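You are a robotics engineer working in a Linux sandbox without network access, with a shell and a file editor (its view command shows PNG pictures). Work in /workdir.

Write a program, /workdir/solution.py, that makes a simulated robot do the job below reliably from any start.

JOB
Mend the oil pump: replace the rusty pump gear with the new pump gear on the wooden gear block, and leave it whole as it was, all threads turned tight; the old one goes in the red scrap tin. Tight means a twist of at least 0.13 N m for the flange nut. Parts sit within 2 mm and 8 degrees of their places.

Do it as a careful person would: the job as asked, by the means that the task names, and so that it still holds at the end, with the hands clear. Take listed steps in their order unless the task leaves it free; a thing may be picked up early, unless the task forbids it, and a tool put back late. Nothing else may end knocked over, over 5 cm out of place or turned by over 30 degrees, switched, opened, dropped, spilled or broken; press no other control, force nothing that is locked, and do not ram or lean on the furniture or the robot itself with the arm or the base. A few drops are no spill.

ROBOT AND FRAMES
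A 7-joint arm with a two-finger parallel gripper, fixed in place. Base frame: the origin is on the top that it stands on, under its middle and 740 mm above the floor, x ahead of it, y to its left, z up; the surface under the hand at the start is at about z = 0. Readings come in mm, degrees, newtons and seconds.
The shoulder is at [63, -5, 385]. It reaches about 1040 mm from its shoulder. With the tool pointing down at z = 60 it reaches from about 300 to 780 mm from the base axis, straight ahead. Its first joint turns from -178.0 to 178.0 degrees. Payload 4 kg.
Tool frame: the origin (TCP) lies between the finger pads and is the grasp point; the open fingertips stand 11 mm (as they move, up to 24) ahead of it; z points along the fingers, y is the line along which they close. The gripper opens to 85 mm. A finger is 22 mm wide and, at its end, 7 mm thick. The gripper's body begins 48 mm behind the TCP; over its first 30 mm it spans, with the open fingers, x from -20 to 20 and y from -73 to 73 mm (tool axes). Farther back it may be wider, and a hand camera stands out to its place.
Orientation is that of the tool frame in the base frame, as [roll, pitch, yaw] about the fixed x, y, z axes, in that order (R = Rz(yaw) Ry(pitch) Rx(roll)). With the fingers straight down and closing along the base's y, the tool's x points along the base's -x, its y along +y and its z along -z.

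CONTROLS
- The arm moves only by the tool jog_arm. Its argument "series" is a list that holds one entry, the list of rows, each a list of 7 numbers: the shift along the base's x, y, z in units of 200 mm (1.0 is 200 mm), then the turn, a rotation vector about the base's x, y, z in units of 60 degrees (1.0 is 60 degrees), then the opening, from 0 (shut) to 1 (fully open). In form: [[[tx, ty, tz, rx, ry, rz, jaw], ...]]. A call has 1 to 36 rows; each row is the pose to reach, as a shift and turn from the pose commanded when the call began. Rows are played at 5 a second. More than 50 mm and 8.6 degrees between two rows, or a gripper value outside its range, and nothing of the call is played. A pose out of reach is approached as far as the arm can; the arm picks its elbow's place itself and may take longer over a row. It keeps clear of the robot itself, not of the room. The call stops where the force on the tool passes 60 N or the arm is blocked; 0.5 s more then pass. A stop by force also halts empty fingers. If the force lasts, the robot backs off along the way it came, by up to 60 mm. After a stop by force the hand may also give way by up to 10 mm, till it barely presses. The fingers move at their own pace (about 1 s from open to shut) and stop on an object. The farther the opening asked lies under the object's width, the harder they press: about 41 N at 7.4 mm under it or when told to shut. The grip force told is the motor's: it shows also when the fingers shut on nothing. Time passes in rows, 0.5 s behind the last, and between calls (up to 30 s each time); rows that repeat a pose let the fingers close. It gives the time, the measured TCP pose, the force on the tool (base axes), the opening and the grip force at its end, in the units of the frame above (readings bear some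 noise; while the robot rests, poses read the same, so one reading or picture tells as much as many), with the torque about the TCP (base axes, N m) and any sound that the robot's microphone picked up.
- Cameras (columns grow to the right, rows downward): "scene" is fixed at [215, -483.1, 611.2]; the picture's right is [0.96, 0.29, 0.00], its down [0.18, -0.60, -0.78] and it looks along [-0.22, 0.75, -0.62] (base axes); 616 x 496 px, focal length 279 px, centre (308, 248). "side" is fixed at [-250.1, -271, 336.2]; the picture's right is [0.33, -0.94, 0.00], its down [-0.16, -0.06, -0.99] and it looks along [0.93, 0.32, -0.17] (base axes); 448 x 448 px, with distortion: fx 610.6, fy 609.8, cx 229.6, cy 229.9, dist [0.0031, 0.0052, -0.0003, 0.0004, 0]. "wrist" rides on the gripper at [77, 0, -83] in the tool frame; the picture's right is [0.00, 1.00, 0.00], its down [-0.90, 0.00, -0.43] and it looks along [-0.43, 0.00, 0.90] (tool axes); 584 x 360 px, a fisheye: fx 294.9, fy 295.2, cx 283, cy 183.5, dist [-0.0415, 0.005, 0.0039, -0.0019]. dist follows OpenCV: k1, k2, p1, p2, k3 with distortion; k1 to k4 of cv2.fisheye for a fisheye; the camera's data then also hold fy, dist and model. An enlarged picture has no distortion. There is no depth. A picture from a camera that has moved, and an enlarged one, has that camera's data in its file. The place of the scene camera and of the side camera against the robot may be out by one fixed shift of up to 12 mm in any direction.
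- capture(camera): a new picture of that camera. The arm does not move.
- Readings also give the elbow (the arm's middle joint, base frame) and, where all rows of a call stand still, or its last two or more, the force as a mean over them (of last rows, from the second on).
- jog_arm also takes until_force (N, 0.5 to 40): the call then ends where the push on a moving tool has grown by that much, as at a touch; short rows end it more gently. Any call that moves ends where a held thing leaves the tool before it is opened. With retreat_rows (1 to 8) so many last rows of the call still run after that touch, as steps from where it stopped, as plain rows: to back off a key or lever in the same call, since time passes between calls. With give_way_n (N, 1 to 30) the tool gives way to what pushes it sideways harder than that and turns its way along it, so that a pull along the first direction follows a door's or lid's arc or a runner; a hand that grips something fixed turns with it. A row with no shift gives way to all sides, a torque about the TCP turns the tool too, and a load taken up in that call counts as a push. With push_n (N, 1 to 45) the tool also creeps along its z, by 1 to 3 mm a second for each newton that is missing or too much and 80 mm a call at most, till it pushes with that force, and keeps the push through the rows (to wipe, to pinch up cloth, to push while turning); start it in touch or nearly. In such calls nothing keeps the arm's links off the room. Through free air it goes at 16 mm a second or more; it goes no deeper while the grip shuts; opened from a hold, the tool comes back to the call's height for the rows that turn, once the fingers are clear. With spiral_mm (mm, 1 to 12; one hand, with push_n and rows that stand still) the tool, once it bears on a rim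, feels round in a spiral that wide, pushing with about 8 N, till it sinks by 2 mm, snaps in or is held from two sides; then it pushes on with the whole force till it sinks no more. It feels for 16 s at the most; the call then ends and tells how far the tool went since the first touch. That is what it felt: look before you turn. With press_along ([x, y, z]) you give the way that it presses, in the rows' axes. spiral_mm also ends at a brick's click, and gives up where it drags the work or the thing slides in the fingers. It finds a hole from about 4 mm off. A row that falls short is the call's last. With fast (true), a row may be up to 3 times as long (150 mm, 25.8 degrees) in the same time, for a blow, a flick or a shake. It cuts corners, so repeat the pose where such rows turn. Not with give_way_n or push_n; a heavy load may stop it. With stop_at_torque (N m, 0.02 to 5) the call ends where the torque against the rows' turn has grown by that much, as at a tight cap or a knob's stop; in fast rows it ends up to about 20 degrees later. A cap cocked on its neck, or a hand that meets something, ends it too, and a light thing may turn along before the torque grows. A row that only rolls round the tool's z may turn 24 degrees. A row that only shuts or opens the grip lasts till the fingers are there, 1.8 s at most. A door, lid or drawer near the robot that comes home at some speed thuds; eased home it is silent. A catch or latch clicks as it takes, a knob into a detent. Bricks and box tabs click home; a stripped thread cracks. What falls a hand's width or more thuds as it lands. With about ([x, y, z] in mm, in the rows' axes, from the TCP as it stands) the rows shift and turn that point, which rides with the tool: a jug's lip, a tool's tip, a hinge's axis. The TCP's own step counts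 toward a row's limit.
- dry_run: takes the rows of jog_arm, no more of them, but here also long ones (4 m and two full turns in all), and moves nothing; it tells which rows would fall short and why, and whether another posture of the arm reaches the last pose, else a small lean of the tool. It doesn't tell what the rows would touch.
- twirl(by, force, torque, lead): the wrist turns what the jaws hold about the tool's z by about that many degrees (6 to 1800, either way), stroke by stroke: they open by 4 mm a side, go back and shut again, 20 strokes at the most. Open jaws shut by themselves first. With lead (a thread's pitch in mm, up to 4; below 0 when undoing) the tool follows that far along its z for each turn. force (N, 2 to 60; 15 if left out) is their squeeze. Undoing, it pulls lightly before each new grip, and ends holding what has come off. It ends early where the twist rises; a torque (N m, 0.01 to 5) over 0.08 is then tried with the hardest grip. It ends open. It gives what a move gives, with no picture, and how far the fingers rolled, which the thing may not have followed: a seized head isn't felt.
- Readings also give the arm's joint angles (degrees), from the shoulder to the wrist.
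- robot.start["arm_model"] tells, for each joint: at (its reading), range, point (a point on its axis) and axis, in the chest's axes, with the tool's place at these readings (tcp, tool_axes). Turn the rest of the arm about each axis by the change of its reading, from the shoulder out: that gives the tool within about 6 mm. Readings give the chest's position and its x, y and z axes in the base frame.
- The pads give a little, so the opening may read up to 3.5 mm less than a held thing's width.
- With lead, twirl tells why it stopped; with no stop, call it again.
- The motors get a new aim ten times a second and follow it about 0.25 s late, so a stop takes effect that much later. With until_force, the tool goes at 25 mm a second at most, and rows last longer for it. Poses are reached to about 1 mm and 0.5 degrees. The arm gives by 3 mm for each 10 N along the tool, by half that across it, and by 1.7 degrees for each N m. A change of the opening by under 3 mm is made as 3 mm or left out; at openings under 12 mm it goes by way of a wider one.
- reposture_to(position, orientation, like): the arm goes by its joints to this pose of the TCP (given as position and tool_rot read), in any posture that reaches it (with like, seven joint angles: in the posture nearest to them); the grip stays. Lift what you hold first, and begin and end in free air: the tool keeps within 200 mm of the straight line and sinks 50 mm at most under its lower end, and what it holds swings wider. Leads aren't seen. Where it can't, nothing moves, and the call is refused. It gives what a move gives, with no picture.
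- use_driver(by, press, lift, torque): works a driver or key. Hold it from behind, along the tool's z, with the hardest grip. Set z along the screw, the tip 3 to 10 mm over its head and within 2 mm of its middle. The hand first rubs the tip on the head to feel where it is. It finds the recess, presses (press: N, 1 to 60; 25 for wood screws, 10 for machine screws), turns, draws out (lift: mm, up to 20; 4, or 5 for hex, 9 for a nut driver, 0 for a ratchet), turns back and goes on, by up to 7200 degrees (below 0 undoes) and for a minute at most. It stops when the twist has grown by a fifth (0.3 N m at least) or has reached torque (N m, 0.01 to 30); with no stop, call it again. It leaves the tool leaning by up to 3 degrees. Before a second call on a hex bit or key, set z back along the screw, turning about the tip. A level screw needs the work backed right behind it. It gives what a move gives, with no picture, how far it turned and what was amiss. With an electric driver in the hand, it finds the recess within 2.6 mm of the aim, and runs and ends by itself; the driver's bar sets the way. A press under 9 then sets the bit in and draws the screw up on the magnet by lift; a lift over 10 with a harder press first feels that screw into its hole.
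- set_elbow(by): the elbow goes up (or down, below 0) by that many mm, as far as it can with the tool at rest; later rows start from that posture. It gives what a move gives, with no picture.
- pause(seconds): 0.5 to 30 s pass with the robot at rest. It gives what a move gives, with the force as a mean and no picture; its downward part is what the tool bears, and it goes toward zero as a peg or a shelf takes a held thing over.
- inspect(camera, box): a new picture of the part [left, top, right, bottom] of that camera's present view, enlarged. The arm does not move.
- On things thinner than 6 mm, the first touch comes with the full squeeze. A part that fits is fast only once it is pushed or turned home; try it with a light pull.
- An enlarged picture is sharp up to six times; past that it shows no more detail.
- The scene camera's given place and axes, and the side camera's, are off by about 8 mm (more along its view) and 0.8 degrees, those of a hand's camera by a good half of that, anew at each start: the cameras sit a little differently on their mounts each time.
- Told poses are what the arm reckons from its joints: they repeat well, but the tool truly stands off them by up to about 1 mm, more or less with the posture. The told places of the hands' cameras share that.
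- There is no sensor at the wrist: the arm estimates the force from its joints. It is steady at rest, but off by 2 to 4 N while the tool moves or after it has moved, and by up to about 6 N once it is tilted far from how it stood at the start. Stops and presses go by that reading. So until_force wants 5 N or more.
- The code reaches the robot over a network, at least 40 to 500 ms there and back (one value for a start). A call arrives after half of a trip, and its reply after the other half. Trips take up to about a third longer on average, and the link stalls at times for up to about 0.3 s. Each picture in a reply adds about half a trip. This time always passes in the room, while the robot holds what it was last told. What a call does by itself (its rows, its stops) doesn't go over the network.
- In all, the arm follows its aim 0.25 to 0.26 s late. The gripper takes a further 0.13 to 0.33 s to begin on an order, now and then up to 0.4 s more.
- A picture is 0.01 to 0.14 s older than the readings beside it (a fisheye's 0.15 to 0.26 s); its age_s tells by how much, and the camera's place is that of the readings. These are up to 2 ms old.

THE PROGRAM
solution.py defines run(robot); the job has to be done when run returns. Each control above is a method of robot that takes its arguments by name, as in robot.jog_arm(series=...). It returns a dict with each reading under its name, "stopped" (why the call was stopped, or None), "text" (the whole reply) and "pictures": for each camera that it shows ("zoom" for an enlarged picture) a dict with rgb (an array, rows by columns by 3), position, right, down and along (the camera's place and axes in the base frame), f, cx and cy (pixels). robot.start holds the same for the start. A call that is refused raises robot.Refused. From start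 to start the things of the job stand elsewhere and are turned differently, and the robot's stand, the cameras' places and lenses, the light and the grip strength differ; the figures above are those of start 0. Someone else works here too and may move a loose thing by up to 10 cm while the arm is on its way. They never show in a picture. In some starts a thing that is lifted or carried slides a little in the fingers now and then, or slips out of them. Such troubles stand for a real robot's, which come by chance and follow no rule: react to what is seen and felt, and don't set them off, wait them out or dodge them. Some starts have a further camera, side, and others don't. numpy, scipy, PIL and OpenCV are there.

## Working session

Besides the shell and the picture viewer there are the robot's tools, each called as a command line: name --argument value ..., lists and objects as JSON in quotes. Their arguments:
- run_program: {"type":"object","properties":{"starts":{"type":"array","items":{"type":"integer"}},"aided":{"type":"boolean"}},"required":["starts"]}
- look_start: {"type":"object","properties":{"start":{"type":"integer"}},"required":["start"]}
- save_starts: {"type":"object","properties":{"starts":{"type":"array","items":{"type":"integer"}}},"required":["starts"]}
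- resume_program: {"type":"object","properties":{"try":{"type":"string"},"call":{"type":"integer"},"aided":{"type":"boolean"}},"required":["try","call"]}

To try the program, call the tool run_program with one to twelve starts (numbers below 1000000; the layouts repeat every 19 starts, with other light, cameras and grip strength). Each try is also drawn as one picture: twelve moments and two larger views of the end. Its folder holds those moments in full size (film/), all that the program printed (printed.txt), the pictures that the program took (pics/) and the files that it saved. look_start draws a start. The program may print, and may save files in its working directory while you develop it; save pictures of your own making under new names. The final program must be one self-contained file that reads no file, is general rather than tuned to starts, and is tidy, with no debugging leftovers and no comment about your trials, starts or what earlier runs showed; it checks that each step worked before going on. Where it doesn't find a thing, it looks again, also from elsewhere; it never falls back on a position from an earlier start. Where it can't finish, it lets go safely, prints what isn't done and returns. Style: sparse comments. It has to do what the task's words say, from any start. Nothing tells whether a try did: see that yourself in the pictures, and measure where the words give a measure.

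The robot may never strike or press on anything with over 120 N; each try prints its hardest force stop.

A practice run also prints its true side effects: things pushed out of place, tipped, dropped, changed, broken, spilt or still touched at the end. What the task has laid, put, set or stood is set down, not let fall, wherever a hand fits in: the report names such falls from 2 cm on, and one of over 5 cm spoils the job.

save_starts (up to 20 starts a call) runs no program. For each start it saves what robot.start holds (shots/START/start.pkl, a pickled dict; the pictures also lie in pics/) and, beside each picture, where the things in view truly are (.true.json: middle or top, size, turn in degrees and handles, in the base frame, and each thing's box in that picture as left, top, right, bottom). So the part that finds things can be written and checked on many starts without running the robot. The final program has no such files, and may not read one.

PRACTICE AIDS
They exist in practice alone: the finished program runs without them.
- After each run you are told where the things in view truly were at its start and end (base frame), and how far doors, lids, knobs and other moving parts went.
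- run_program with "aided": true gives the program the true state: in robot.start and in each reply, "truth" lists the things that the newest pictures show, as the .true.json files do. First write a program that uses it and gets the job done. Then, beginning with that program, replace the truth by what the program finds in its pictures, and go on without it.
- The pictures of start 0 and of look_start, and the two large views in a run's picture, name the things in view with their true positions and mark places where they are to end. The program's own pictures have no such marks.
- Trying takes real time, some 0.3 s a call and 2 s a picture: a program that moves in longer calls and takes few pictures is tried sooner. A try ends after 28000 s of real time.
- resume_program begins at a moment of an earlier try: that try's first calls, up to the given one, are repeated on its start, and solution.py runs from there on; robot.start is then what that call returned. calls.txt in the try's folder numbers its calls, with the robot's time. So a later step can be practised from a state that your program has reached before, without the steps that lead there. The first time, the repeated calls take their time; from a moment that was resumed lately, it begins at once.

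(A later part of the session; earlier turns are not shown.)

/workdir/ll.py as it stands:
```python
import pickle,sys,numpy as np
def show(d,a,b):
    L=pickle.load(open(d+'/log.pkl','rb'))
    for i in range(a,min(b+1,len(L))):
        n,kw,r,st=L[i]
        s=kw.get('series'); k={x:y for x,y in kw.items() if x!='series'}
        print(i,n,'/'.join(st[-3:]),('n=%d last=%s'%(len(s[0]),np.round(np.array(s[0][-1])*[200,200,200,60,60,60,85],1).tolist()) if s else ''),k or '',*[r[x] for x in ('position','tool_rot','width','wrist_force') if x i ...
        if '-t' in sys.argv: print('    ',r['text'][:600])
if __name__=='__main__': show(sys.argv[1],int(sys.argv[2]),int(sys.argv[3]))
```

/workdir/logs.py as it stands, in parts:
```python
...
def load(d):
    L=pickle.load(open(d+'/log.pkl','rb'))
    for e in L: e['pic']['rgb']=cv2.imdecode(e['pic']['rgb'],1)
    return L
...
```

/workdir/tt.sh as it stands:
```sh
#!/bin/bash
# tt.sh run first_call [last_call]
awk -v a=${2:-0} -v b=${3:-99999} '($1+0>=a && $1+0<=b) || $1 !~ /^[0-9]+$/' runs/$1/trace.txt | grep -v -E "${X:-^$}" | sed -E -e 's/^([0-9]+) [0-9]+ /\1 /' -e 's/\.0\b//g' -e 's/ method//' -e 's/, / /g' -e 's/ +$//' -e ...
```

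run_program --starts '[50,55,56,46,49,42,43,44]' --aided true

```text
start 50: the program ran to its end; ended at 861 s after 363 calls; force stops 0; side effects: none; picture: runs/023_start50/film.png
truly, at the start (base frame, mm): pump gear middle [493.0, 116.0, 28.0], turned 111.0 degrees; brass wear plate middle [320.0, 240.0, 55.0], turned 0.0 degrees; pump cover middle [320.0, 240.0, 69.0], turned 0.0 degrees; flange nut middle [264.0, 240.0, 82.0], turned 0.0 degrees; flange nut middle [376.0, 240.0, 82.0], turned 0.0 degrees; scrap top [473.0, 372.0, 4.0], turned -2.0 degrees; oil pump leaflet middle [244.0, 552.0, 133.0], turned 0.0 degrees; red scrap tin middle [473.0, 372.0, 18.0], turned -2.0 degrees; wooden gear block middle [490.0, 210.0, 13.0], turned 0.0 degrees; black lock washer middle [610.0, 275.0, 19.0], turned 143.0 degrees
truly, at the end (base frame, mm): pump gear middle [338.0, 240.0, 42.0], turned 91.0 degrees; brass wear plate middle [320.0, 240.0, 55.0], turned 0.0 degrees; pump cover middle [320.0, 240.0, 69.0], turned 0.0 degrees; flange nut middle [264.0, 240.0, 82.0], turned 152.0 degrees; flange nut middle [376.0, 240.0, 82.0], turned 148.0 degrees; rusty pump gear middle [472.0, 373.0, 32.0], turned -40.0 degrees; scrap top [473.0, 372.0, 4.0], turned -2.0 degrees; ribbed wooden rest middle [110.0, 275.0, 8.0], turned 0.0 degrees; wooden gear block middle [490.0, 210.0, 13.0], turned 0.0 degrees; red scrap tin middle [473.0, 372.0, 18.0], turned -2.0 degrees; oil pump leaflet middle [244.0, 552.0, 133.0], turned 0.0 degrees; black lock washer middle [610.0, 275.0, 19.0], turned 143.0 degrees; distance sleeve middle [610.0, 190.0, 15.0], turned 110.0 degrees
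The pump is mended.

start 55: the program ran to its end; ended at 901 s after 423 calls; force stops 0; side effects: none; picture: runs/023_start55/film.png
truly, at the start (base frame, mm): pump gear middle [372.0, 85.0, 28.0], turned 130.0 degrees; brass wear plate middle [270.0, 240.0, 55.0], turned 0.0 degrees; pump cover middle [270.0, 240.0, 69.0], turned 0.0 degrees; flange nut middle [214.0, 240.0, 82.0], turned 0.0 degrees; flange nut middle [326.0, 240.0, 82.0], turned 0.0 degrees; scrap top [414.0, 343.0, 4.0], turned -13.0 degrees; oil pump leaflet middle [280.0, 542.0, 133.0], turned -4.0 degrees; red scrap tin middle [414.0, 343.0, 18.0], turned -13.0 degrees; wooden gear block middle [440.0, 210.0, 13.0], turned 0.0 degrees; black lock washer middle [560.0, 275.0, 19.0], turned 143.0 degrees; red-ringed gear middle [645.0, 360.0, 22.0], turned 22.0 degrees; distance sleeve middle [560.0, 190.0, 15.0], turned 110.0 degrees; ribbed wooden rest middle [60.0, 275.0, 8.0], turned 0.0 degrees; needle bearing middle [645.0, 275.0, 22.0], turned 11.0 degrees; left gear board middle [645.0, 275.0, 9.0], turned 0.0 degrees
truly, at the end (base frame, mm): pump gear middle [288.0, 239.0, 42.0], turned 126.0 degrees; brass wear plate middle [271.0, 240.0, 55.0], turned 0.0 degrees; pump cover middle [270.0, 239.0, 69.0], turned 0.0 degrees; flange nut middle [214.0, 240.0, 82.0], turned 148.0 degrees; flange nut middle [326.0, 240.0, 82.0], turned 174.0 degrees; rusty pump gear middle [412.0, 344.0, 32.0], turned 15.0 degrees; scrap top [414.0, 343.0, 4.0], turned -13.0 degrees; ribbed wooden rest middle [60.0, 275.0, 8.0], turned 0.0 degrees; red scrap tin middle [414.0, 343.0, 18.0], turned -13.0 degrees; wooden gear block middle [440.0, 210.0, 13.0], turned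 0.0 degrees; oil pump leaflet middle [280.0, 542.0, 133.0], turned -4.0 degrees; black lock washer middle [560.0, 275.0, 19.0], turned 143.0 degrees; distance sleeve middle [560.0, 190.0, 15.0], turned 110.0 degrees
The pump is mended.

start 56: the program ran to its end; ended at 597 s after 291 calls; force stops 0; side effects: none; picture: runs/023_start56/film.png
truly, at the start (base frame, mm): pump gear middle [297.0, 55.0, 28.0], turned 136.0 degrees; brass wear plate middle [270.0, 190.0, 55.0], turned 0.0 degrees; pump cover middle [270.0, 190.0, 69.0], turned 0.0 degrees; flange nut middle [214.0, 190.0, 82.0], turned 0.0 degrees; flange nut middle [326.0, 190.0, 82.0], turned 0.0 degrees; scrap top [435.0, 290.0, 4.0], turned 0.0 degrees; oil pump leaflet middle [238.0, 458.0, 133.0], turned 1.0 degrees; ribbed wooden rest middle [60.0, 225.0, 8.0], turned 0.0 degrees; red scrap tin middle [435.0, 290.0, 18.0], turned 0.0 degrees
truly, at the end (base frame, mm): pump gear middle [288.0, 190.0, 42.0], turned 127.0 degrees; brass wear plate middle [270.0, 190.0, 55.0], turned 0.0 degrees; pump cover middle [270.0, 190.0, 69.0], turned 0.0 degrees; flange nut middle [181.0, 279.0, 6.0], turned -180.0 degrees; flange nut middle [326.0, 190.0, 91.0], turned 175.0 degrees; rusty pump gear middle [436.0, 291.0, 32.0], turned 16.0 degrees; scrap top [435.0, 290.0, 4.0], turned 0.0 degrees; wooden gear block middle [440.0, 160.0, 13.0], turned 0.0 degrees; red scrap tin middle [435.0, 290.0, 18.0], turned 0.0 degrees; oil pump leaflet middle [238.0, 458.0, 133.0], turned 1.0 degrees; black lock washer middle [560.0, 225.0, 19.0], turned 143.0 degrees; distance sleeve middle [560.0, 140.0, 15.0], turned 110.0 degrees; ribbed wooden rest middle [60.0, 225.0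, 8.0], turned 0.0 degrees; needle bearing middle [645.0, 225.0, 22.0], turned 11.0 degrees; yellow-ringed gear middle [645.0, 140.0, 18.0], turned 99.0 degrees; left gear board middle [645.0, 225.0, 9.0], turned 0.0 degrees
Stopped: the fingers did not close on the nut. Not done: tightening the first nut, tightening the second nut.

start 46: the program ran to its end; ended at 916 s after 412 calls; force stops 0; side effects: none; picture: runs/023_start46/film.png
truly, at the start (base frame, mm): pump gear middle [333.0, 155.0, 28.0], turned -108.0 degrees; brass wear plate middle [320.0, 240.0, 55.0], turned 0.0 degrees; pump cover middle [320.0, 240.0, 69.0], turned 0.0 degrees; flange nut middle [264.0, 240.0, 82.0], turned 0.0 degrees; flange nut middle [376.0, 240.0, 82.0], turned 0.0 degrees; scrap top [464.0, 357.0, 4.0], turned -8.0 degrees; distance sleeve middle [610.0, 190.0, 15.0], turned 110.0 degrees; wooden gear block middle [490.0, 210.0, 13.0], turned 0.0 degrees; yellow-ringed gear middle [695.0, 190.0, 18.0], turned 99.0 degrees; black lock washer middle [610.0, 275.0, 19.0], turned 143.0 degrees; brass synchro ring middle [780.0, 190.0, 20.0], turned 33.0 degrees; needle bearing middle [695.0, 275.0, 22.0], turned 11.0 degrees; left gear board middle [695.0, 275.0, 9.0], turned 0.0 degrees
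truly, at the end (base frame, mm): pump gear middle [338.0, 240.0, 42.0], turned -126.0 degrees; brass wear plate middle [320.0, 240.0, 55.0], turned -1.0 degrees; pump cover middle [321.0, 240.0, 69.0], turned 0.0 degrees; flange nut middle [264.0, 240.0, 82.0], turned 149.0 degrees; flange nut middle [376.0, 240.0, 82.0], turned 148.0 degrees; rusty pump gear middle [462.0, 358.0, 32.0], turned 18.0 degrees; scrap top [464.0, 357.0, 4.0], turned -8.0 degrees; ribbed wooden rest middle [110.0, 275.0, 8.0], turned 0.0 degrees; wooden gear block middle [490.0, 210.0, 13.0], turned 0.0 degrees; red scrap tin middle [464.0, 357.0, 18.0], turned -8.0 degrees; oil pump leaflet middle [269.0, 535.0, 133.0], turned 2.0 degrees; black lock washer middle [610.0, 275.0, 19.0], turned 143.0 degrees; distance sleeve middle [610.0, 190.0, 15.0], turned 110.0 degrees
The pump is mended.

start 49: the program ran to its end; ended at 933 s after 467 calls; force stops 0; side effects: none; picture: runs/023_start49/film.png
truly, at the start (base frame, mm): pump gear middle [407.0, 74.0, 28.0], turned -60.0 degrees; brass wear plate middle [270.0, 190.0, 55.0], turned 0.0 degrees; pump cover middle [270.0, 190.0, 69.0], turned 0.0 degrees; flange nut middle [214.0, 190.0, 82.0], turned 0.0 degrees; flange nut middle [326.0, 190.0, 82.0], turned 0.0 degrees; scrap top [435.0, 290.0, 4.0], turned 0.0 degrees; distance sleeve middle [560.0, 140.0, 15.0], turned 110.0 degrees; wooden gear block middle [440.0, 160.0, 13.0], turned 0.0 degrees; yellow-ringed gear middle [645.0, 140.0, 18.0], turned 99.0 degrees; black lock washer middle [560.0, 225.0, 19.0], turned 143.0 degrees; brass synchro ring middle [730.0, 140.0, 20.0], turned 33.0 degrees; needle bearing middle [645.0, 225.0,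 22.0], turned 11.0 degrees; left gear board middle [645.0, 225.0, 9.0], turned 0.0 degrees; red scrap tin middle [435.0, 290.0, 18.0], turned 0.0 degrees; grooved shift sleeve middle [730.0, 225.0, 21.0], turned 55.0 degrees
truly, at the end (base frame, mm): pump gear middle [288.0, 190.0, 42.0], turned -90.0 degrees; brass wear plate middle [271.0, 190.0, 55.0], turned 0.0 degrees; pump cover middle [270.0, 190.0, 69.0], turned 180.0 degrees; flange nut middle [214.0, 190.0, 82.0], turned 146.0 degrees; flange nut middle [326.0, 190.0, 82.0], turned 159.0 degrees; rusty pump gear middle [436.0, 292.0, 32.0], turned 16.0 degrees; scrap top [435.0, 290.0, 4.0], turned 0.0 degrees; ribbed wooden rest middle [60.0, 225.0, 8.0], turned 0.0 degrees; wooden gear block middle [440.0, 160.0, 13.0], turned 0.0 degrees; red scrap tin middle [435.0, 290.0, 18.0], turned 0.0 degrees; oil pump leaflet middle [371.0, 490.0, 133.0], turned -7.0 degrees; black lock washer middle [560.0, 225.0, 19.0], turned 143.0 degrees; distance sleeve middle [560.0, 140.0, 15.0], turned 110.0 degrees
The pump is mended.

start 42: the program ran to its end; ended at 830 s after 385 calls; force stops 0; side effects: none; picture: runs/023_start42/film.png
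truly, at the start (base frame, mm): pump gear middle [354.0, 558.0, 28.0], turned 17.0 degrees; brass wear plate middle [240.0, 530.0, 55.0], turned -90.0 degrees; pump cover middle [240.0, 530.0, 69.0], turned -90.0 degrees; flange nut middle [240.0, 586.0, 82.0], turned -90.0 degrees; flange nut middle [240.0, 474.0, 82.0], turned -90.0 degrees; scrap top [365.0, 428.0, 4.0], turned -91.0 degrees; wooden gear block middle [210.0, 360.0, 13.0], turned -90.0 degrees; red scrap tin middle [365.0, 428.0, 18.0], turned -91.0 degrees; black lock washer middle [275.0, 240.0, 19.0], turned 53.0 degrees; oil pump leaflet middle [537.0, 470.0, 133.0], turned -93.0 degrees; distance sleeve middle [190.0, 240.0, 15.0], turned 20.0 degrees; ribbed wooden rest middle [275.0, 740.0, 8.0], turned -90.0 degrees; needle bearing middle [275.0, 155.0, 22.0], turned -79.0 degrees; yellow-ringed gear middle [190.0, 155.0, 18.0], turned 9.0 degrees; left gear board middle [275.0, 155.0, 9.0], turned -90.0 degrees; red-ringed gear middle [360.0, 155.0, 22.0], turned -68.0 degrees
truly, at the end (base frame, mm): pump gear middle [240.0, 512.0, 42.0], turned 36.0 degrees; brass wear plate middle [239.0, 530.0, 55.0], turned -90.0 degrees; pump cover middle [240.0, 531.0, 69.0], turned -90.0 degrees; flange nut middle [240.0, 586.0, 82.0], turned 59.0 degrees; flange nut middle [240.0, 474.0, 82.0], turned 59.0 degrees; rusty pump gear middle [366.0, 430.0, 32.0], turned -88.0 degrees; scrap top [365.0, 428.0, 4.0], turned -91.0 degrees; wooden gear block middle [210.0, 360.0, 13.0], turned -90.0 degrees; red scrap tin middle [365.0, 428.0, 18.0], turned -91.0 degrees; black lock washer middle [275.0, 240.0, 19.0], turned 53.0 degrees; distance sleeve middle [190.0, 240.0, 15.0], turned 20.0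 degrees; oil pump leaflet middle [537.0, 470.0, 133.0], turned -93.0 degrees; ribbed wooden rest middle [275.0, 740.0, 8.0], turned -90.0 degrees; needle bearing middle [275.0, 155.0, 22.0], turned -79.0 degrees; yellow-ringed gear middle [190.0, 155.0, 18.0], turned 9.0 degrees; left gear board middle [275.0, 155.0, 9.0], turned -90.0 degrees
The pump is mended.

start 43: the program ran to its end; ended at 660 s after 317 calls; force stops 0; side effects: op cover is still touched; picture: runs/023_start43/film.png
truly, at the start (base frame, mm): pump gear middle [509.0, 281.0, 28.0], turned -51.0 degrees; brass wear plate middle [545.0, 205.0, 55.0], turned -135.0 degrees; pump cover middle [545.0, 205.0, 69.0], turned -135.0 degrees; flange nut middle [584.0, 245.0, 82.0], turned -135.0 degrees; flange nut middle [505.0, 165.0, 82.0], turned -135.0 degrees; scrap top [484.0, 23.0, 4.0], turned -136.0 degrees; red scrap tin middle [484.0, 23.0, 18.0], turned -136.0 degrees; wooden gear block middle [403.0, 106.0, 13.0], turned -135.0 degrees; black lock washer middle [364.0, -25.0, 19.0], turned 8.0 degrees; oil pump leaflet middle [826.0, 61.0, 133.0], turned -138.0 degrees; distance sleeve middle [304.0, 35.0, 15.0], turned -25.0 degrees; red-ringed gear middle [364.0, -145.0, 22.0], turned -113.0 degrees; needle bearing middle [304.0, -85.0, 22.0], turned -124.0 degrees; left gear board middle [304.0, -85.0, 9.0], turned -135.0 degrees; yellow-ringed gear middle [244.0, -25.0, 18.0], turned -36.0 degrees
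truly, at the end (base frame, mm): pump gear middle [532.0, 192.0, 42.0], turned -45.0 degrees; brass wear plate middle [545.0, 205.0, 55.0], turned -135.0 degrees; pump cover middle [544.0, -167.0, 25.0], turned 22.0 degrees; flange nut middle [554.0, 366.0, 6.0], turned 45.0 degrees; flange nut middle [383.0, 216.0, 6.0], turned 45.0 degrees; rusty pump gear middle [484.0, 23.0, 32.0], turned -136.0 degrees; scrap top [484.0, 23.0, 4.0], turned -136.0 degrees; red scrap tin middle [484.0, 23.0, 18.0], turned -136.0 degrees; red-ringed gear middle [364.0, -145.0, 22.0], turned -113.0 degrees; black lock washer middle [364.0, -25.0, 19.0], turned 8.0 degrees; needle bearing middle [304.0, -85.0, 22.0], turned -124.0 degrees; left gear board middle [304.0, -85.0, 9.0], turned -135.0 degrees; mainshaft nut middle [304.0, -205.0, 16.0], turned -135.0 degrees; wooden gear block middle [403.0, 106.0, 13.0], turned -135.0 degrees; distance sleeve middle [304.0, 35.0, 15.0], turned -25.0 degrees; grooved shift sleeve middle [244.0, -145.0, 21.0], turned -80.0 degrees
Stopped: there is no room to put the pump cover down. Not done: fitting the cover, tightening the first nut, tightening the second nut.
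The hand is not clear: there is no room to put the pump cover down.

start 44: the program ran to its end; ended at 898 s after 360 calls; force stops 0; side effects: none; picture: runs/023_start44/film.png
truly, at the start (base frame, mm): pump gear middle [442.0, 231.0, 28.0], turned 141.0 degrees; brass wear plate middle [545.0, 205.0, 55.0], turned -135.0 degrees; pump cover middle [545.0, 205.0, 69.0], turned -135.0 degrees; flange nut middle [584.0, 245.0, 82.0], turned -135.0 degrees; flange nut middle [505.0, 165.0, 82.0], turned -135.0 degrees; scrap top [522.0, -11.0, 4.0], turned -140.0 degrees; red-ringed gear middle [364.0, -145.0, 22.0], turned -113.0 degrees; mainshaft leaflet middle [345.0, -416.0, 133.0], turned -135.0 degrees; mainshaft nut middle [304.0, -205.0, 16.0], turned -135.0 degrees; needle bearing middle [304.0, -85.0, 22.0], turned -124.0 degrees; black lock washer middle [364.0, -25.0, 19.0], turned 8.0 degrees; red scrap tin middle [522.0, -11.0, 18.0], turned -140.0 degrees; left gear board middle [304.0, -85.0, 9.0], turned -135.0 degrees; grooved shift sleeve middle [244.0, -145.0, 21.0], turned -80.0 degrees; yellow-ringed gear middle [244.0, -25.0, 18.0], turned -36.0 degrees; distance sleeve middle [304.0, 35.0, 15.0], turned -25.0 degrees
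truly, at the end (base frame, mm): pump gear middle [532.0, 192.0, 42.0], turned 170.0 degrees; brass wear plate middle [545.0, 205.0, 55.0], turned -135.0 degrees; pump cover middle [545.0, 205.0, 69.0], turned -135.0 degrees; flange nut middle [584.0, 245.0, 82.0], turned 14.0 degrees; flange nut middle [505.0, 165.0, 82.0], turned 12.0 degrees; rusty pump gear middle [522.0, -11.0, 32.0], turned -143.0 degrees; scrap top [522.0, -11.0, 4.0], turned -140.0 degrees; wooden gear block middle [403.0, 106.0, 13.0], turned -135.0 degrees; red scrap tin middle [522.0, -11.0, 18.0], turned -140.0 degrees; black lock washer middle [364.0, -25.0, 19.0], turned 8.0 degrees; distance sleeve middle [304.0, 35.0, 15.0], turned -25.0 degrees; ribbed wooden rest middle [718.0, 329.0, 8.0], turned -135.0 degrees; oil pump leaflet middle [800.0, 20.0, 133.0], turned -133.0 degrees; needle bearing middle [304.0, -85.0, 22.0], turned -124.0 degrees; yellow-ringed gear middle [244.0, -25.0, 18.0], turned -36.0 degrees; left gear board middle [304.0, -85.0, 9.0], turned -135.0 degrees
The pump is mended.
```

```bash
cd /workdir; echo == 56; ./tt.sh 023_start56 268 291; python ll.py runs/023_start56 280 291 | cut -c1-220; echo == 43; X='tiles' ./tt.sh 023_start43 255 317; echo == 49;  X='check_hold|touch|read_|see_tin|_nut|calib|tiles|find_pump|flange' ./tt.sh 023_start49 160 | head -70
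```

```text
== 56
268  hunt flange nut [390.6 69.4 0]
272  examine P(390.6 69.4 0 y-30.4 l0) True P(391.2 69.7 -0.2 y-29.9 l2) true(391 70 6 y150 l0) 0.64
273  choose_grip T(392.1 69.7 28.1 y0 l2) True w17 o32
275  confirm True P(390.9 69.4 -0.2 y-28.9 l2) true(391 70 6 y150 l0) 0.60
278  insert P(326.4 190.1 85 y-5.2 l0) 12 3
280  check_hold [-0.5 0.3 28.6] lean 0.05 yaw 30.36 0.63 0.67 0.67
282  ! touch  [326.2 190.2 113.6] w16.8
286  read_nut True P(326.4 190.1 85.8 y53.5 l0) true(326 190 91 y175 l0) 0.63
289 do_up_nut raised Trouble('the fingers did not close on the nut')
280 inspect check_hold/look/zoom  {'camera': 'wrist', 'box': [234, 180, 334, 281]}  
281 jog_arm insert/fly/play n=2 last=[0.3, 0.5, 0.4, -0.0, -0.1, 0.4, 0.0]  [327.4, 190.5, 126.1] [179.8, -0.2, 25.2] 17.1 [0.4, 0.2, 1.0]  
282 jog_arm insert/feel/play n=2 last=[-0.2, 0.0, -15.6, 0.0, 0.1, -0.0, 0.0] {'until_force': 8} [326.2, 190.2, 113.6] [179.8, -0.1, 25.2] 16.8 [1.3, -1.1, 1.5] stopped in row 2: the force on the tool changed by as much 
283 jog_arm let_go/grip/play n=1 last=[0.0, 0.0, 0.0, 0.0, 0.0, 0.0, 30.0]  [326.6, 191.0, 113.5] [179.8, -0.1, 25.2] 30.3 [1.7, -1.0, 0.9]  
284 jog_arm let_go/fly/play n=3 last=[-0.1, 0.1, 35.0, 0.0, 0.0, 0.0, 30.0]  [326.4, 190.6, 148.6] [179.8, -0.1, 25.2] 30.3 [2.1, -1.3, 1.3]  
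285 jog_arm travel/fly/play n=2 last=[0.2, -0.3, -13.6, 0.1, 0.2, -0.1, 85.0]  [326.8, 190.3, 135.1] [-179.8, 0.3, 25.2] 85.2 [1.4, 0.7, 1.4]  
286 inspect read_nut/look/zoom  {'camera': 'wrist', 'box': [235, 159, 333, 257]}  
287 jog_arm travel/fly/play n=16 last=[-0.1, -0.1, 1.0, 0.1, -0.1, 118.4, 30.0]  [326.3, 190.2, 135.7] [179.9, 0.0, 116.5] 30.3 [1.6, -0.6, 0.1]  
288 jog_arm spin_nut/feel/play n=2 last=[0.0, -0.0, -21.9, -0.0, 0.0, 8.1, 30.0] {'until_force': 7} [325.2, 190.7, 134.6] [179.9, 0.0, 116.5] 30.3 [1.7, -0.7, 0.3]  
289 jog_arm spin_nut/grip/play n=1 last=[0.0, 0.0, 0.0, 0.0, 0.0, 0.0, 0.0]  [325.2, 190.7, 134.6] [179.9, 0.0, 116.5] 0.0 [1.7, -0.7, 0.4]  
290 jog_arm withdraw/grip/play n=1 last=[0.0, 0.0, 0.0, 0.0, 0.0, 0.0, 12.0]  [325.2, 190.7, 134.6] [179.9, 0.0, 116.5] 12.0 [1.8, -0.7, 0.3]  
291 jog_arm withdraw/fly/play n=6 last=[0.0, 0.0, 105.9, 0.0, 0.0, 0.0, 12.0]  [324.8, 190.5, 240.3] [179.9, 0.0, 116.5] 12.0 [0.3, -0.6, -0.4]  
== 43
257  examine P(394.6 324.9 70 y-157.1 l90) True P(395.1 324.6 70.2 y176.2 l90) true(388 321 70 y-158 l90) 0.63
258  choose_grip T(382 319.4 124.4 y23 l30) False w54 o69
260  confirm True P(395.3 325.9 70.2 y176.3 l90) true(388 321 70 y-158 l90) 0.73
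263  right pump cover
267  ! None thud [416.4 356.8 225.1] w71.6 [('out of reach approached as far as the arm can' 'row 20 (row 20: joint 6 at its end (1 is at the shoulder); short by 4 mm and 6 degrees)')]
267  FAULT row 20 of 25 T(419.4 359.1 194.7 y44 l45)
267  set_down raised Slipped()
267  right raised Slipped()
267  lose pump cover
269  hunt pump cover [383.6 324.4 24.5]
273  examine P(383.6 324.4 24.5 y43.9 l20) True P(399.7 311.1 28 y-16.1 l90) true(398 304 28 y-16 l90) 0.57
274  choose_grip T(411.3 286.3 60.6 y-16 l30) False w29 o44
276  confirm True P(399.9 311.2 27.8 y-16.1 l90) true(398 304 28 y-16 l90) 0.48
279  right pump cover
281  ! the held thing left the tool  [413.4 300.9 161.1] w0.0
281  set_down raised Slipped()
281  right raised Slipped()
281  lose pump cover
283  hunt pump cover [393.1 322 40.9]
287  examine P(393.1 322 40.9 y-41.3 l62) True P(370.5 343.9 20.7 y-50.5 l72) true(337 360 28 y-51 l90) 0.54
288  choose_grip T(354.4 339 45.4 y-51 l30) False w41 o56
290  confirm False P(370.5 343.9 20.7 y-50.5 l72) true(337 360 28 y-51 l90) 0.08
290  hunt pump cover [393.1 322 40.9]
294  examine P(370.5 343.9 20.7 y-50.5 l72) True P(357.2 367 32.1 y-46.6 l74) true(337 360 28 y-51 l90) 0.54
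295  choose_grip T(354.7 348 61.2 y-47 l30) False w42 o57
297  confirm False P(357.2 367 32.1 y-46.6 l74) true(337 360 28 y-51 l90) 0.06
297  hunt pump cover [393.1 322 40.9]
301  examine P(357.2 367 32.1 y-46.6 l74) True P(342.8 365 27.1 y-51.1 l90) true(337 360 28 y-51 l90) 0.64
302  choose_grip T(337.9 337.9 59.4 y-51 l30) False w29 o44
304  confirm True P(343.4 365.6 27.1 y-50.7 l90) true(337 360 28 y-51 l90) 0.47
307  right pump cover
311  ! touch  [415.7 338.7 53.4] w19.2
311  set_down P(384.6 344.9 10.1 y-67.8 l15) -> False
314  ! touch  [335.2 257.7 53.5] w19.2
314  set_down P(304.6 264.9 8.3 y-67.8 l15) -> False
317  ! touch  [551.1 -134.8 54.2] w19.2
317  set_down P(544.6 -165.1 8.3 y22.2 l15) -> False
317  right raised Trouble('there is no room to put the pump cover down')
317 transfer raised Trouble('there is no room to put the pump cover down')
== 49
160  choose_grip T(270.4 190.3 80.8 y-0 l0) True w56 o71
162  confirm True P(269.7 190.6 57.2 y0.2 l0) true(270 190 69 y0 l0) 0.74
167  FAULT row 5 of 14 T(311.9 140.4 124 y0 l0)
167  set_down raised Slipped()
167  lose pump cover
169  hunt pump cover [329.2 111.7 0.1]
173  examine P(329.2 111.7 0.1 y0.3 l0) False P(329.2 111.7 0.1 y0.3 l0) true(320 61 11 y52 l180) 0.35
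188  guesses 5 36 0.53 P(320.4 61.5 3.9 y51.9 l1) 0.50 P(320.2 61.6 3.9 y51.9 l1) 0.15 P(477.2 162.5 14.4 y-0.3 l15) 0.53
192  examine P(320.4 61.5 3.9 y51.9 l1) True T(320.4 61.4 22 y52 l1) true(320 61 11 y52 l180) 0.74
193  choose_grip T(318.3 66.5 30.5 y52 l34) False w57 o72
195  confirm True T(320.4 61.1 22 y52 l0) true(320 61 11 y52 l180) 0.86
198  right pump cover
200  ! None thud [562.6 -4.3 90.9] w75.6
200  FAULT row 17 of 20 T(562.6 -4.5 111.5 y7 l34)
200  set_down raised Slipped()
200  right raised Slipped()
200  lose pump cover
202  hunt pump cover [560.5 -9.5 23.1]
206  examine T(560.5 -9.5 23.1 y7 l0) False T(560.5 -9.5 23.1 y7 l0) true(572 31 11 y50 l180) 0.32
221  guesses 5 36 0.58 P(572.4 30.9 2.8 y49.7 l1) 0.52 P(572.5 31.2 3.1 y50.2 l2) 0.18 P(357.6 136.3 59.7 y-0.3 l4) 0.58
225  examine P(572.4 30.9 2.8 y49.7 l1) True T(572.8 30.5 22.7 y50 l1) true(572 31 11 y50 l180) 0.77
226  choose_grip T(569.8 33.2 28.6 y50 l15) False w57 o72
228  confirm True T(572.6 30.6 22.5 y50 l1) true(572 31 11 y50 l180) 0.88
231  right pump cover
237  set_down T(560.4 -9.7 23.1 y93 l1) -> True
237  hunt pump cover [560.4 -9.7 23.1]
241  examine T(560.4 -9.7 23.1 y93 l1) True T(561 -9.5 22.2 y93 l1)  0.77
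242  choose_grip T(560.7 -1.6 28.2 y-87 l45) False w54 o69
244  confirm True T(561.2 -9.1 22.1 y93 l1)  0.87
247  right pump cover
253  set_down P(560.4 -9.7 70 y27.8 l90) -> True
253  hunt pump cover [560.4 -9.7 70]
257  examine P(560.4 -9.7 70 y27.8 l90) True P(559.2 -8.3 71 y-12.6 l90) true(549 -8 70 y-4 l90) 0.58
258  choose_grip T(534.4 -7.8 76.7 y-2 l45) False w54 o69
260  confirm True P(559.2 -8.3 70.4 y-56.8 l90) true(549 -8 70 y-4 l90) 0.64
263  right pump cover
267  set_down P(560.4 -19.7 0 y179 l0) -> False
273  set_down P(420.4 -29.7 0 y149 l0) -> True
273  hunt pump cover [420.4 -29.7 0]
277  examine P(420.4 -29.7 0 y149 l0) True P(420.8 -29 -0.1 y149.5 l2) true(420 -29 11 y-31 l0) 0.79
278  choose_grip T(420.4 -29.5 23.8 y-30 l2) True w56 o71
280  confirm True P(420.9 -28.9 0.1 y149.5 l1) true(420 -29 11 y-31 l0) 0.76
289  set_down P(360.4 -19.7 0 y-60 l0) -> True
289 transfer wear plate
290  choose_grip T(270.4 190.3 72.8 y-0 l0) True w56 o71
292  confirm True P(269.4 191.1 54.6 y0.4 l0) true(270 190 55 y0 l0) 0.65
301  set_down P(270.4 320.3 2.5 y-30 l0) -> True
303 transfer rusty gear
304  choose_grip T(288.4 190.3 79.3 y18 l0) True w13 o28
306  confirm True P(287.7 190.2 42 y18 l0) true(288 190 42 y18 l0) 0.43
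316  set_down P(435.4 291.3 32 y16 l0) -> True
316 transfer new gear
316  hunt new gear [407 74.2 27.5]
320  examine P(407 74.2 27.5 y11.9 l1) True P(407.3 74.3 28.2 y11.9 l0) true(407 74 28 y-60 l0) 0.49
321  choose_grip T(407.2 74.1 65.5 y12 l0) True w13 o28
323  confirm True P(407.1 74.2 28.2 y11.9 l0) true(407 74 28 y-60 l0) 0.43
326  insert P(288.4 190.3 42 y-17.9 l0) 44 2
334 transfer wear plate
335  choose_grip T(270.4 320.3 20.8 y-30 l0) True w56 o71
337  confirm True P(270.2 320.5 2.1 y-30.2 l0) true(271 320 3 y-30 l0) 0.81
340  insert P(270.4 190.3 54.5 y-0 l0) 46.00 1.50
350 examine P(270.4 190.3 54.5 y-0 l0) True P(270.9 190.4 55 y-0 l1) true(271 190 55 y0 l0) 0.77
350 transfer pump cover
351  choose_grip T(360.4 -19.7 23.8 y-60 l0) True w56 o71
353  confirm True P(360.8 -19.4 0.2 y-59.8 l0) true(360 -20 11 y120 l0) 0.73
356  insert P(270.4 190.3 57 y-0 l0) 41.00 1.50
366 examine P(270.4 190.3 57 y-0 l0) True P(270.2 190.6 57.2 y-0 l1) true(270 190 69 y180 l0) 0.79
367  choose_grip T(480.4 50.3 28.2 y-1 l0) True w17 o32
369  confirm True P(479.7 50.7 -0 y-30 l0) true(480 51 6 y149 l0) 0.61
372  insert P(326.4 190.3 85 y-1.4 l0) 12 3
```

```bash
cd /workdir; python ll.py runs/023_start56 285 288 -t -j | cut -c1-700; python ll.py runs/023_start49 263 268 -j | cut -c1-260; grep -l "out of reach" runs/02*/trace.txt; python - <<'EOF'
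import pickle,glob
for f in sorted(glob.glob('runs/02[1-3]*/log.pkl')):
    L=pickle.load(open(f,'rb'))
    x=[(i,e[3][-4:-1],v[:90]) for i,e in enumerate(L) for k,v in e[2].items() if k.startswith('out of reach')]
    if x: print(f[5:-8],*x,sep='\n   ')
EOF
```

```text
285 jog_arm travel/fly/play n=2 last=[0.2, -0.3, -13.6, 0.1, 0.2, -0.1, 85.0]  [326.8, 190.3, 135.1] [-179.8, 0.3, 25.2] 85.2 [1.4, 0.7, 1.4]  [-9, 60, -72, 127, -107, -59, 98]
     time: 584.8
position: [326.8, 190.3, 135.1]
tool_rot: [-179.8, 0.3, 25.2]
wrist_force: [1.4, 0.7, 1.4]
torque: [-0.01, 0.15, -0.04]
width: 85.2
grasp_force: 0.0
joint angles: [-9.3, 59.7, -71.7, 126.9, -106.8, -58.6, 97.5]
elbow: [414.1, -67.9, 602.2]
joints allow a turn about the tool's z of: [340.0, -80.0]
chest position: [0.1, 0.1, 384.8]
chest axes: [[1.0, 0.0, 0.0], [0.0, 1.0, 0.0], [0.0, 0.0, 1.0]]
286 inspect read_nut/look/zoom  {'camera': 'wrist', 'box': [235, 159, 333, 257]}  []
     5.76 times; it has an f, cx and cy of its own
287 jog_arm travel/fly/play n=16 last=[-0.1, -0.1, 1.0, 0.1, -0.1, 118.4, 30.0]  [326.3, 190.2, 135.7] [179.9, 0.0, 116.5] 30.3 [1.6, -0.6, 0.1]  [-4, 103, -114, 127, -94, -117, 175]
     time: 589.8
position: [326.3, 190.2, 135.7]
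tool_rot: [179.9, 0.0, 116.5]
wrist_force: [1.6, -0.6, 0.1]
torque: [0.16, 0.22, 0.03]
width: 30.3
grasp_force: 0.0
joint angles: [-4.5, 103.0, -114.5, 127.4, -94.2, -117.3, 175.4]
elbow: [469.1, -47.1, 296.0]
out of reach, approached as far as the arm can: row 12 (row 12: joint 6, 7 at its end (1 is at the shoulder); short by 1.0 mm and 4.0 degrees)
joints allow a turn about the tool's z of: [350.0, 0.0]
chest position: [0.1, 0.1, 384.8]
chest axes: [[1.0, 0.0, 0.0], [0.0, 1.0, 0.0], [0.0, 0.0, 1.0]]
288 jog_arm spin_nut/feel/play n=2 last=[0.0, -0.0, -21.9, -0.0, 0.0, 8.1, 30.0] {'until_force': 7} [325.2, 190.7, 134.6] [179.9, 0.0, 116.5] 30.3 [1.7, -0.7, 0.3]  [-4, 103, -114, 128, -94, -117, 175]
     time: 590.9
position: [325.2, 190.7, 134.6]
tool_rot: [179.9, 0.0, 116.5]
wrist_force: [1.7, -0.7, 0.3]
torque: [0.21, 0.27, 0.02]
width: 30.3
grasp_force: 0.0
joint angles: [-4.4, 103.0, -114.3, 127.5, -94.1, -117.1, 175.2]
elbow: [468.7, -45.9, 296.1]
out of reach, approached as far as the arm can: row 1 (row 1: joint 6, 7 at its end (1 is at the shoulder); short by 10.0 mm and 4.0 degrees)
joints allow a turn about the tool's z of: [350.0, 0.0]
chest position: [0.1, 0.1, 384.8]
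chest axes: [[1.0, 0.0, 0.0], [0.0, 1.0, 0.0], [0.0, 0.0, 1.0]]
263 jog_arm grasp/grip/play n=1 last=[0.0, 0.0, 0.0, 0.0, 0.0, 0.0, 0.0]  [534.4, -8.1, 76.3] [-180.0, -44.9, -1.2] 56.1 [2.0, 0.6, -0.1]  [-3, 61, -3, 140, -1, -66, 3]
264 dry_run choices/places/reaches n=1 last=[31.9, -12.1, -51.7, 2.0, 90.1, 0.3, 0.0]   []
265 jog_arm travel/fly/play n=24 last=[31.9, -12.1, 8.3, 2.0, 90.1, 0.3, 0.0]  [565.1, -19.8, 175.7] [-179.6, 42.2, -0.9] 56.1 [-1.7, 2.5, -2.2]  [-1, 76, 4, 28, -3, 118, 2]
266 jog_arm set_down/feel/play n=10 last=[1.3, -0.2, -139.0, -0.2, 3.3, 0.1, 0.0] {'until_force': 9} [564.0, -19.7, 57.4] [-179.8, 44.5, -1.0] 56.1 [0.0, 3.1, -1.3]  [-2, 92, 5, 15, -4, 117, 2]
267 jog_arm set_down/feel/play n=2 last=[0.0, 0.0, -18.0, -0.0, 0.0, -0.0, 0.0] {'until_force': 6} [563.7, -19.4, 39.6] [-179.8, 44.4, -1.0] 56.1 [0.4, 3.2, -0.4]  [-2, 95, 5, 12, -4, 118, 2]
268 dry_run choices/places/reaches n=1 last=[-141.0, -12.9, 6.0, -0.0, 0.0, -30.0, 0.0]   []
runs/023_start43/trace.txt
021_start41
   (205, ['grasp', 'travel', 'fly'], 'row 13 (row 13: joint 4 at its end (1 is at the shoulder); short by 4.0 mm and 3.0 degrees')
   (212, ['hover', 'travel', 'fly'], 'row 1 (row 1: joint 4 at its end (1 is at the shoulder); short by 7.0 mm and 0.0 degrees)')
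   (214, ['hover', 'travel', 'fly'], 'row 1 (row 1: joint 4 at its end (1 is at the shoulder); short by 24.0 mm and 0.0 degrees)')
   (244, ['grasp', 'travel', 'fly'], 'row 1 (row 1: joint 4 at its end (1 is at the shoulder); short by 13.0 mm and 0.0 degrees)')
023_start43
   (267, ['carry', 'travel', 'fly'], 'row 20 (row 20: joint 6 at its end (1 is at the shoulder); short by 4.0 mm and 6.0 degrees')
   (269, ['lose', 'let_go', 'fly'], 'row 1 (row 1: joint 6 at its end (1 is at the shoulder); short by 13.0 mm and 1.0 degrees)')
023_start49
   (249, ['carry', 'travel', 'fly'], 'row 30 (row 30: joint 6 at its end (1 is at the shoulder); short by 1.0 mm and 7.0 degrees')
   (253, ['set_down', 'let_go', 'fly'], 'row 1 (row 1: joint 6 at its end (1 is at the shoulder); short by 17.0 mm and 0.0 degrees)')
   (254, ['hover', 'travel', 'fly'], 'row 1 (row 1: joint 6 at its end (1 is at the shoulder); short by 12.0 mm and 0.0 degrees)')
   (256, ['hover', 'travel', 'fly'], 'row 2 (row 2: joint 6 at its end (1 is at the shoulder); short by 23.0 mm and 0.0 degrees)')
   (259, ['grasp', 'travel', 'fly'], 'row 1 (row 1: joint 6 at its end (1 is at the shoulder); short by 7.0 mm and 1.0 degrees)')
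   (265, ['carry', 'travel', 'fly'], 'row 20 (row 20: joint 6 at its end (1 is at the shoulder); short by 1.0 mm and 3.0 degrees')
   (266, ['lay', 'set_down', 'feel'], 'row 9 (row 9: joint 6 at its end (1 is at the shoulder); short by 7.0 mm and 1.0 degrees)')
   (269, ['carry', 'travel', 'fly'], 'row 7 (row 7: joint 6 at its end (1 is at the shoulder); short by 3.0 mm and 1.0 degrees)')
023_start56
   (191, ['take', 'grasp', 'fly'], 'row 1 (row 1: joint 4 at its end (1 is at the shoulder); short by 11.0 mm and 0.0 degrees)')
   (287, ['spin_nut', 'travel', 'fly'], 'row 12 (row 12: joint 6, 7 at its end (1 is at the shoulder); short by 1.0 mm and 4.0 degr')
   (288, ['do_up_nut', 'spin_nut', 'feel'], 'row 1 (row 1: joint 6, 7 at its end (1 is at the shoulder); short by 10.0 mm and 4.0 degre')
```

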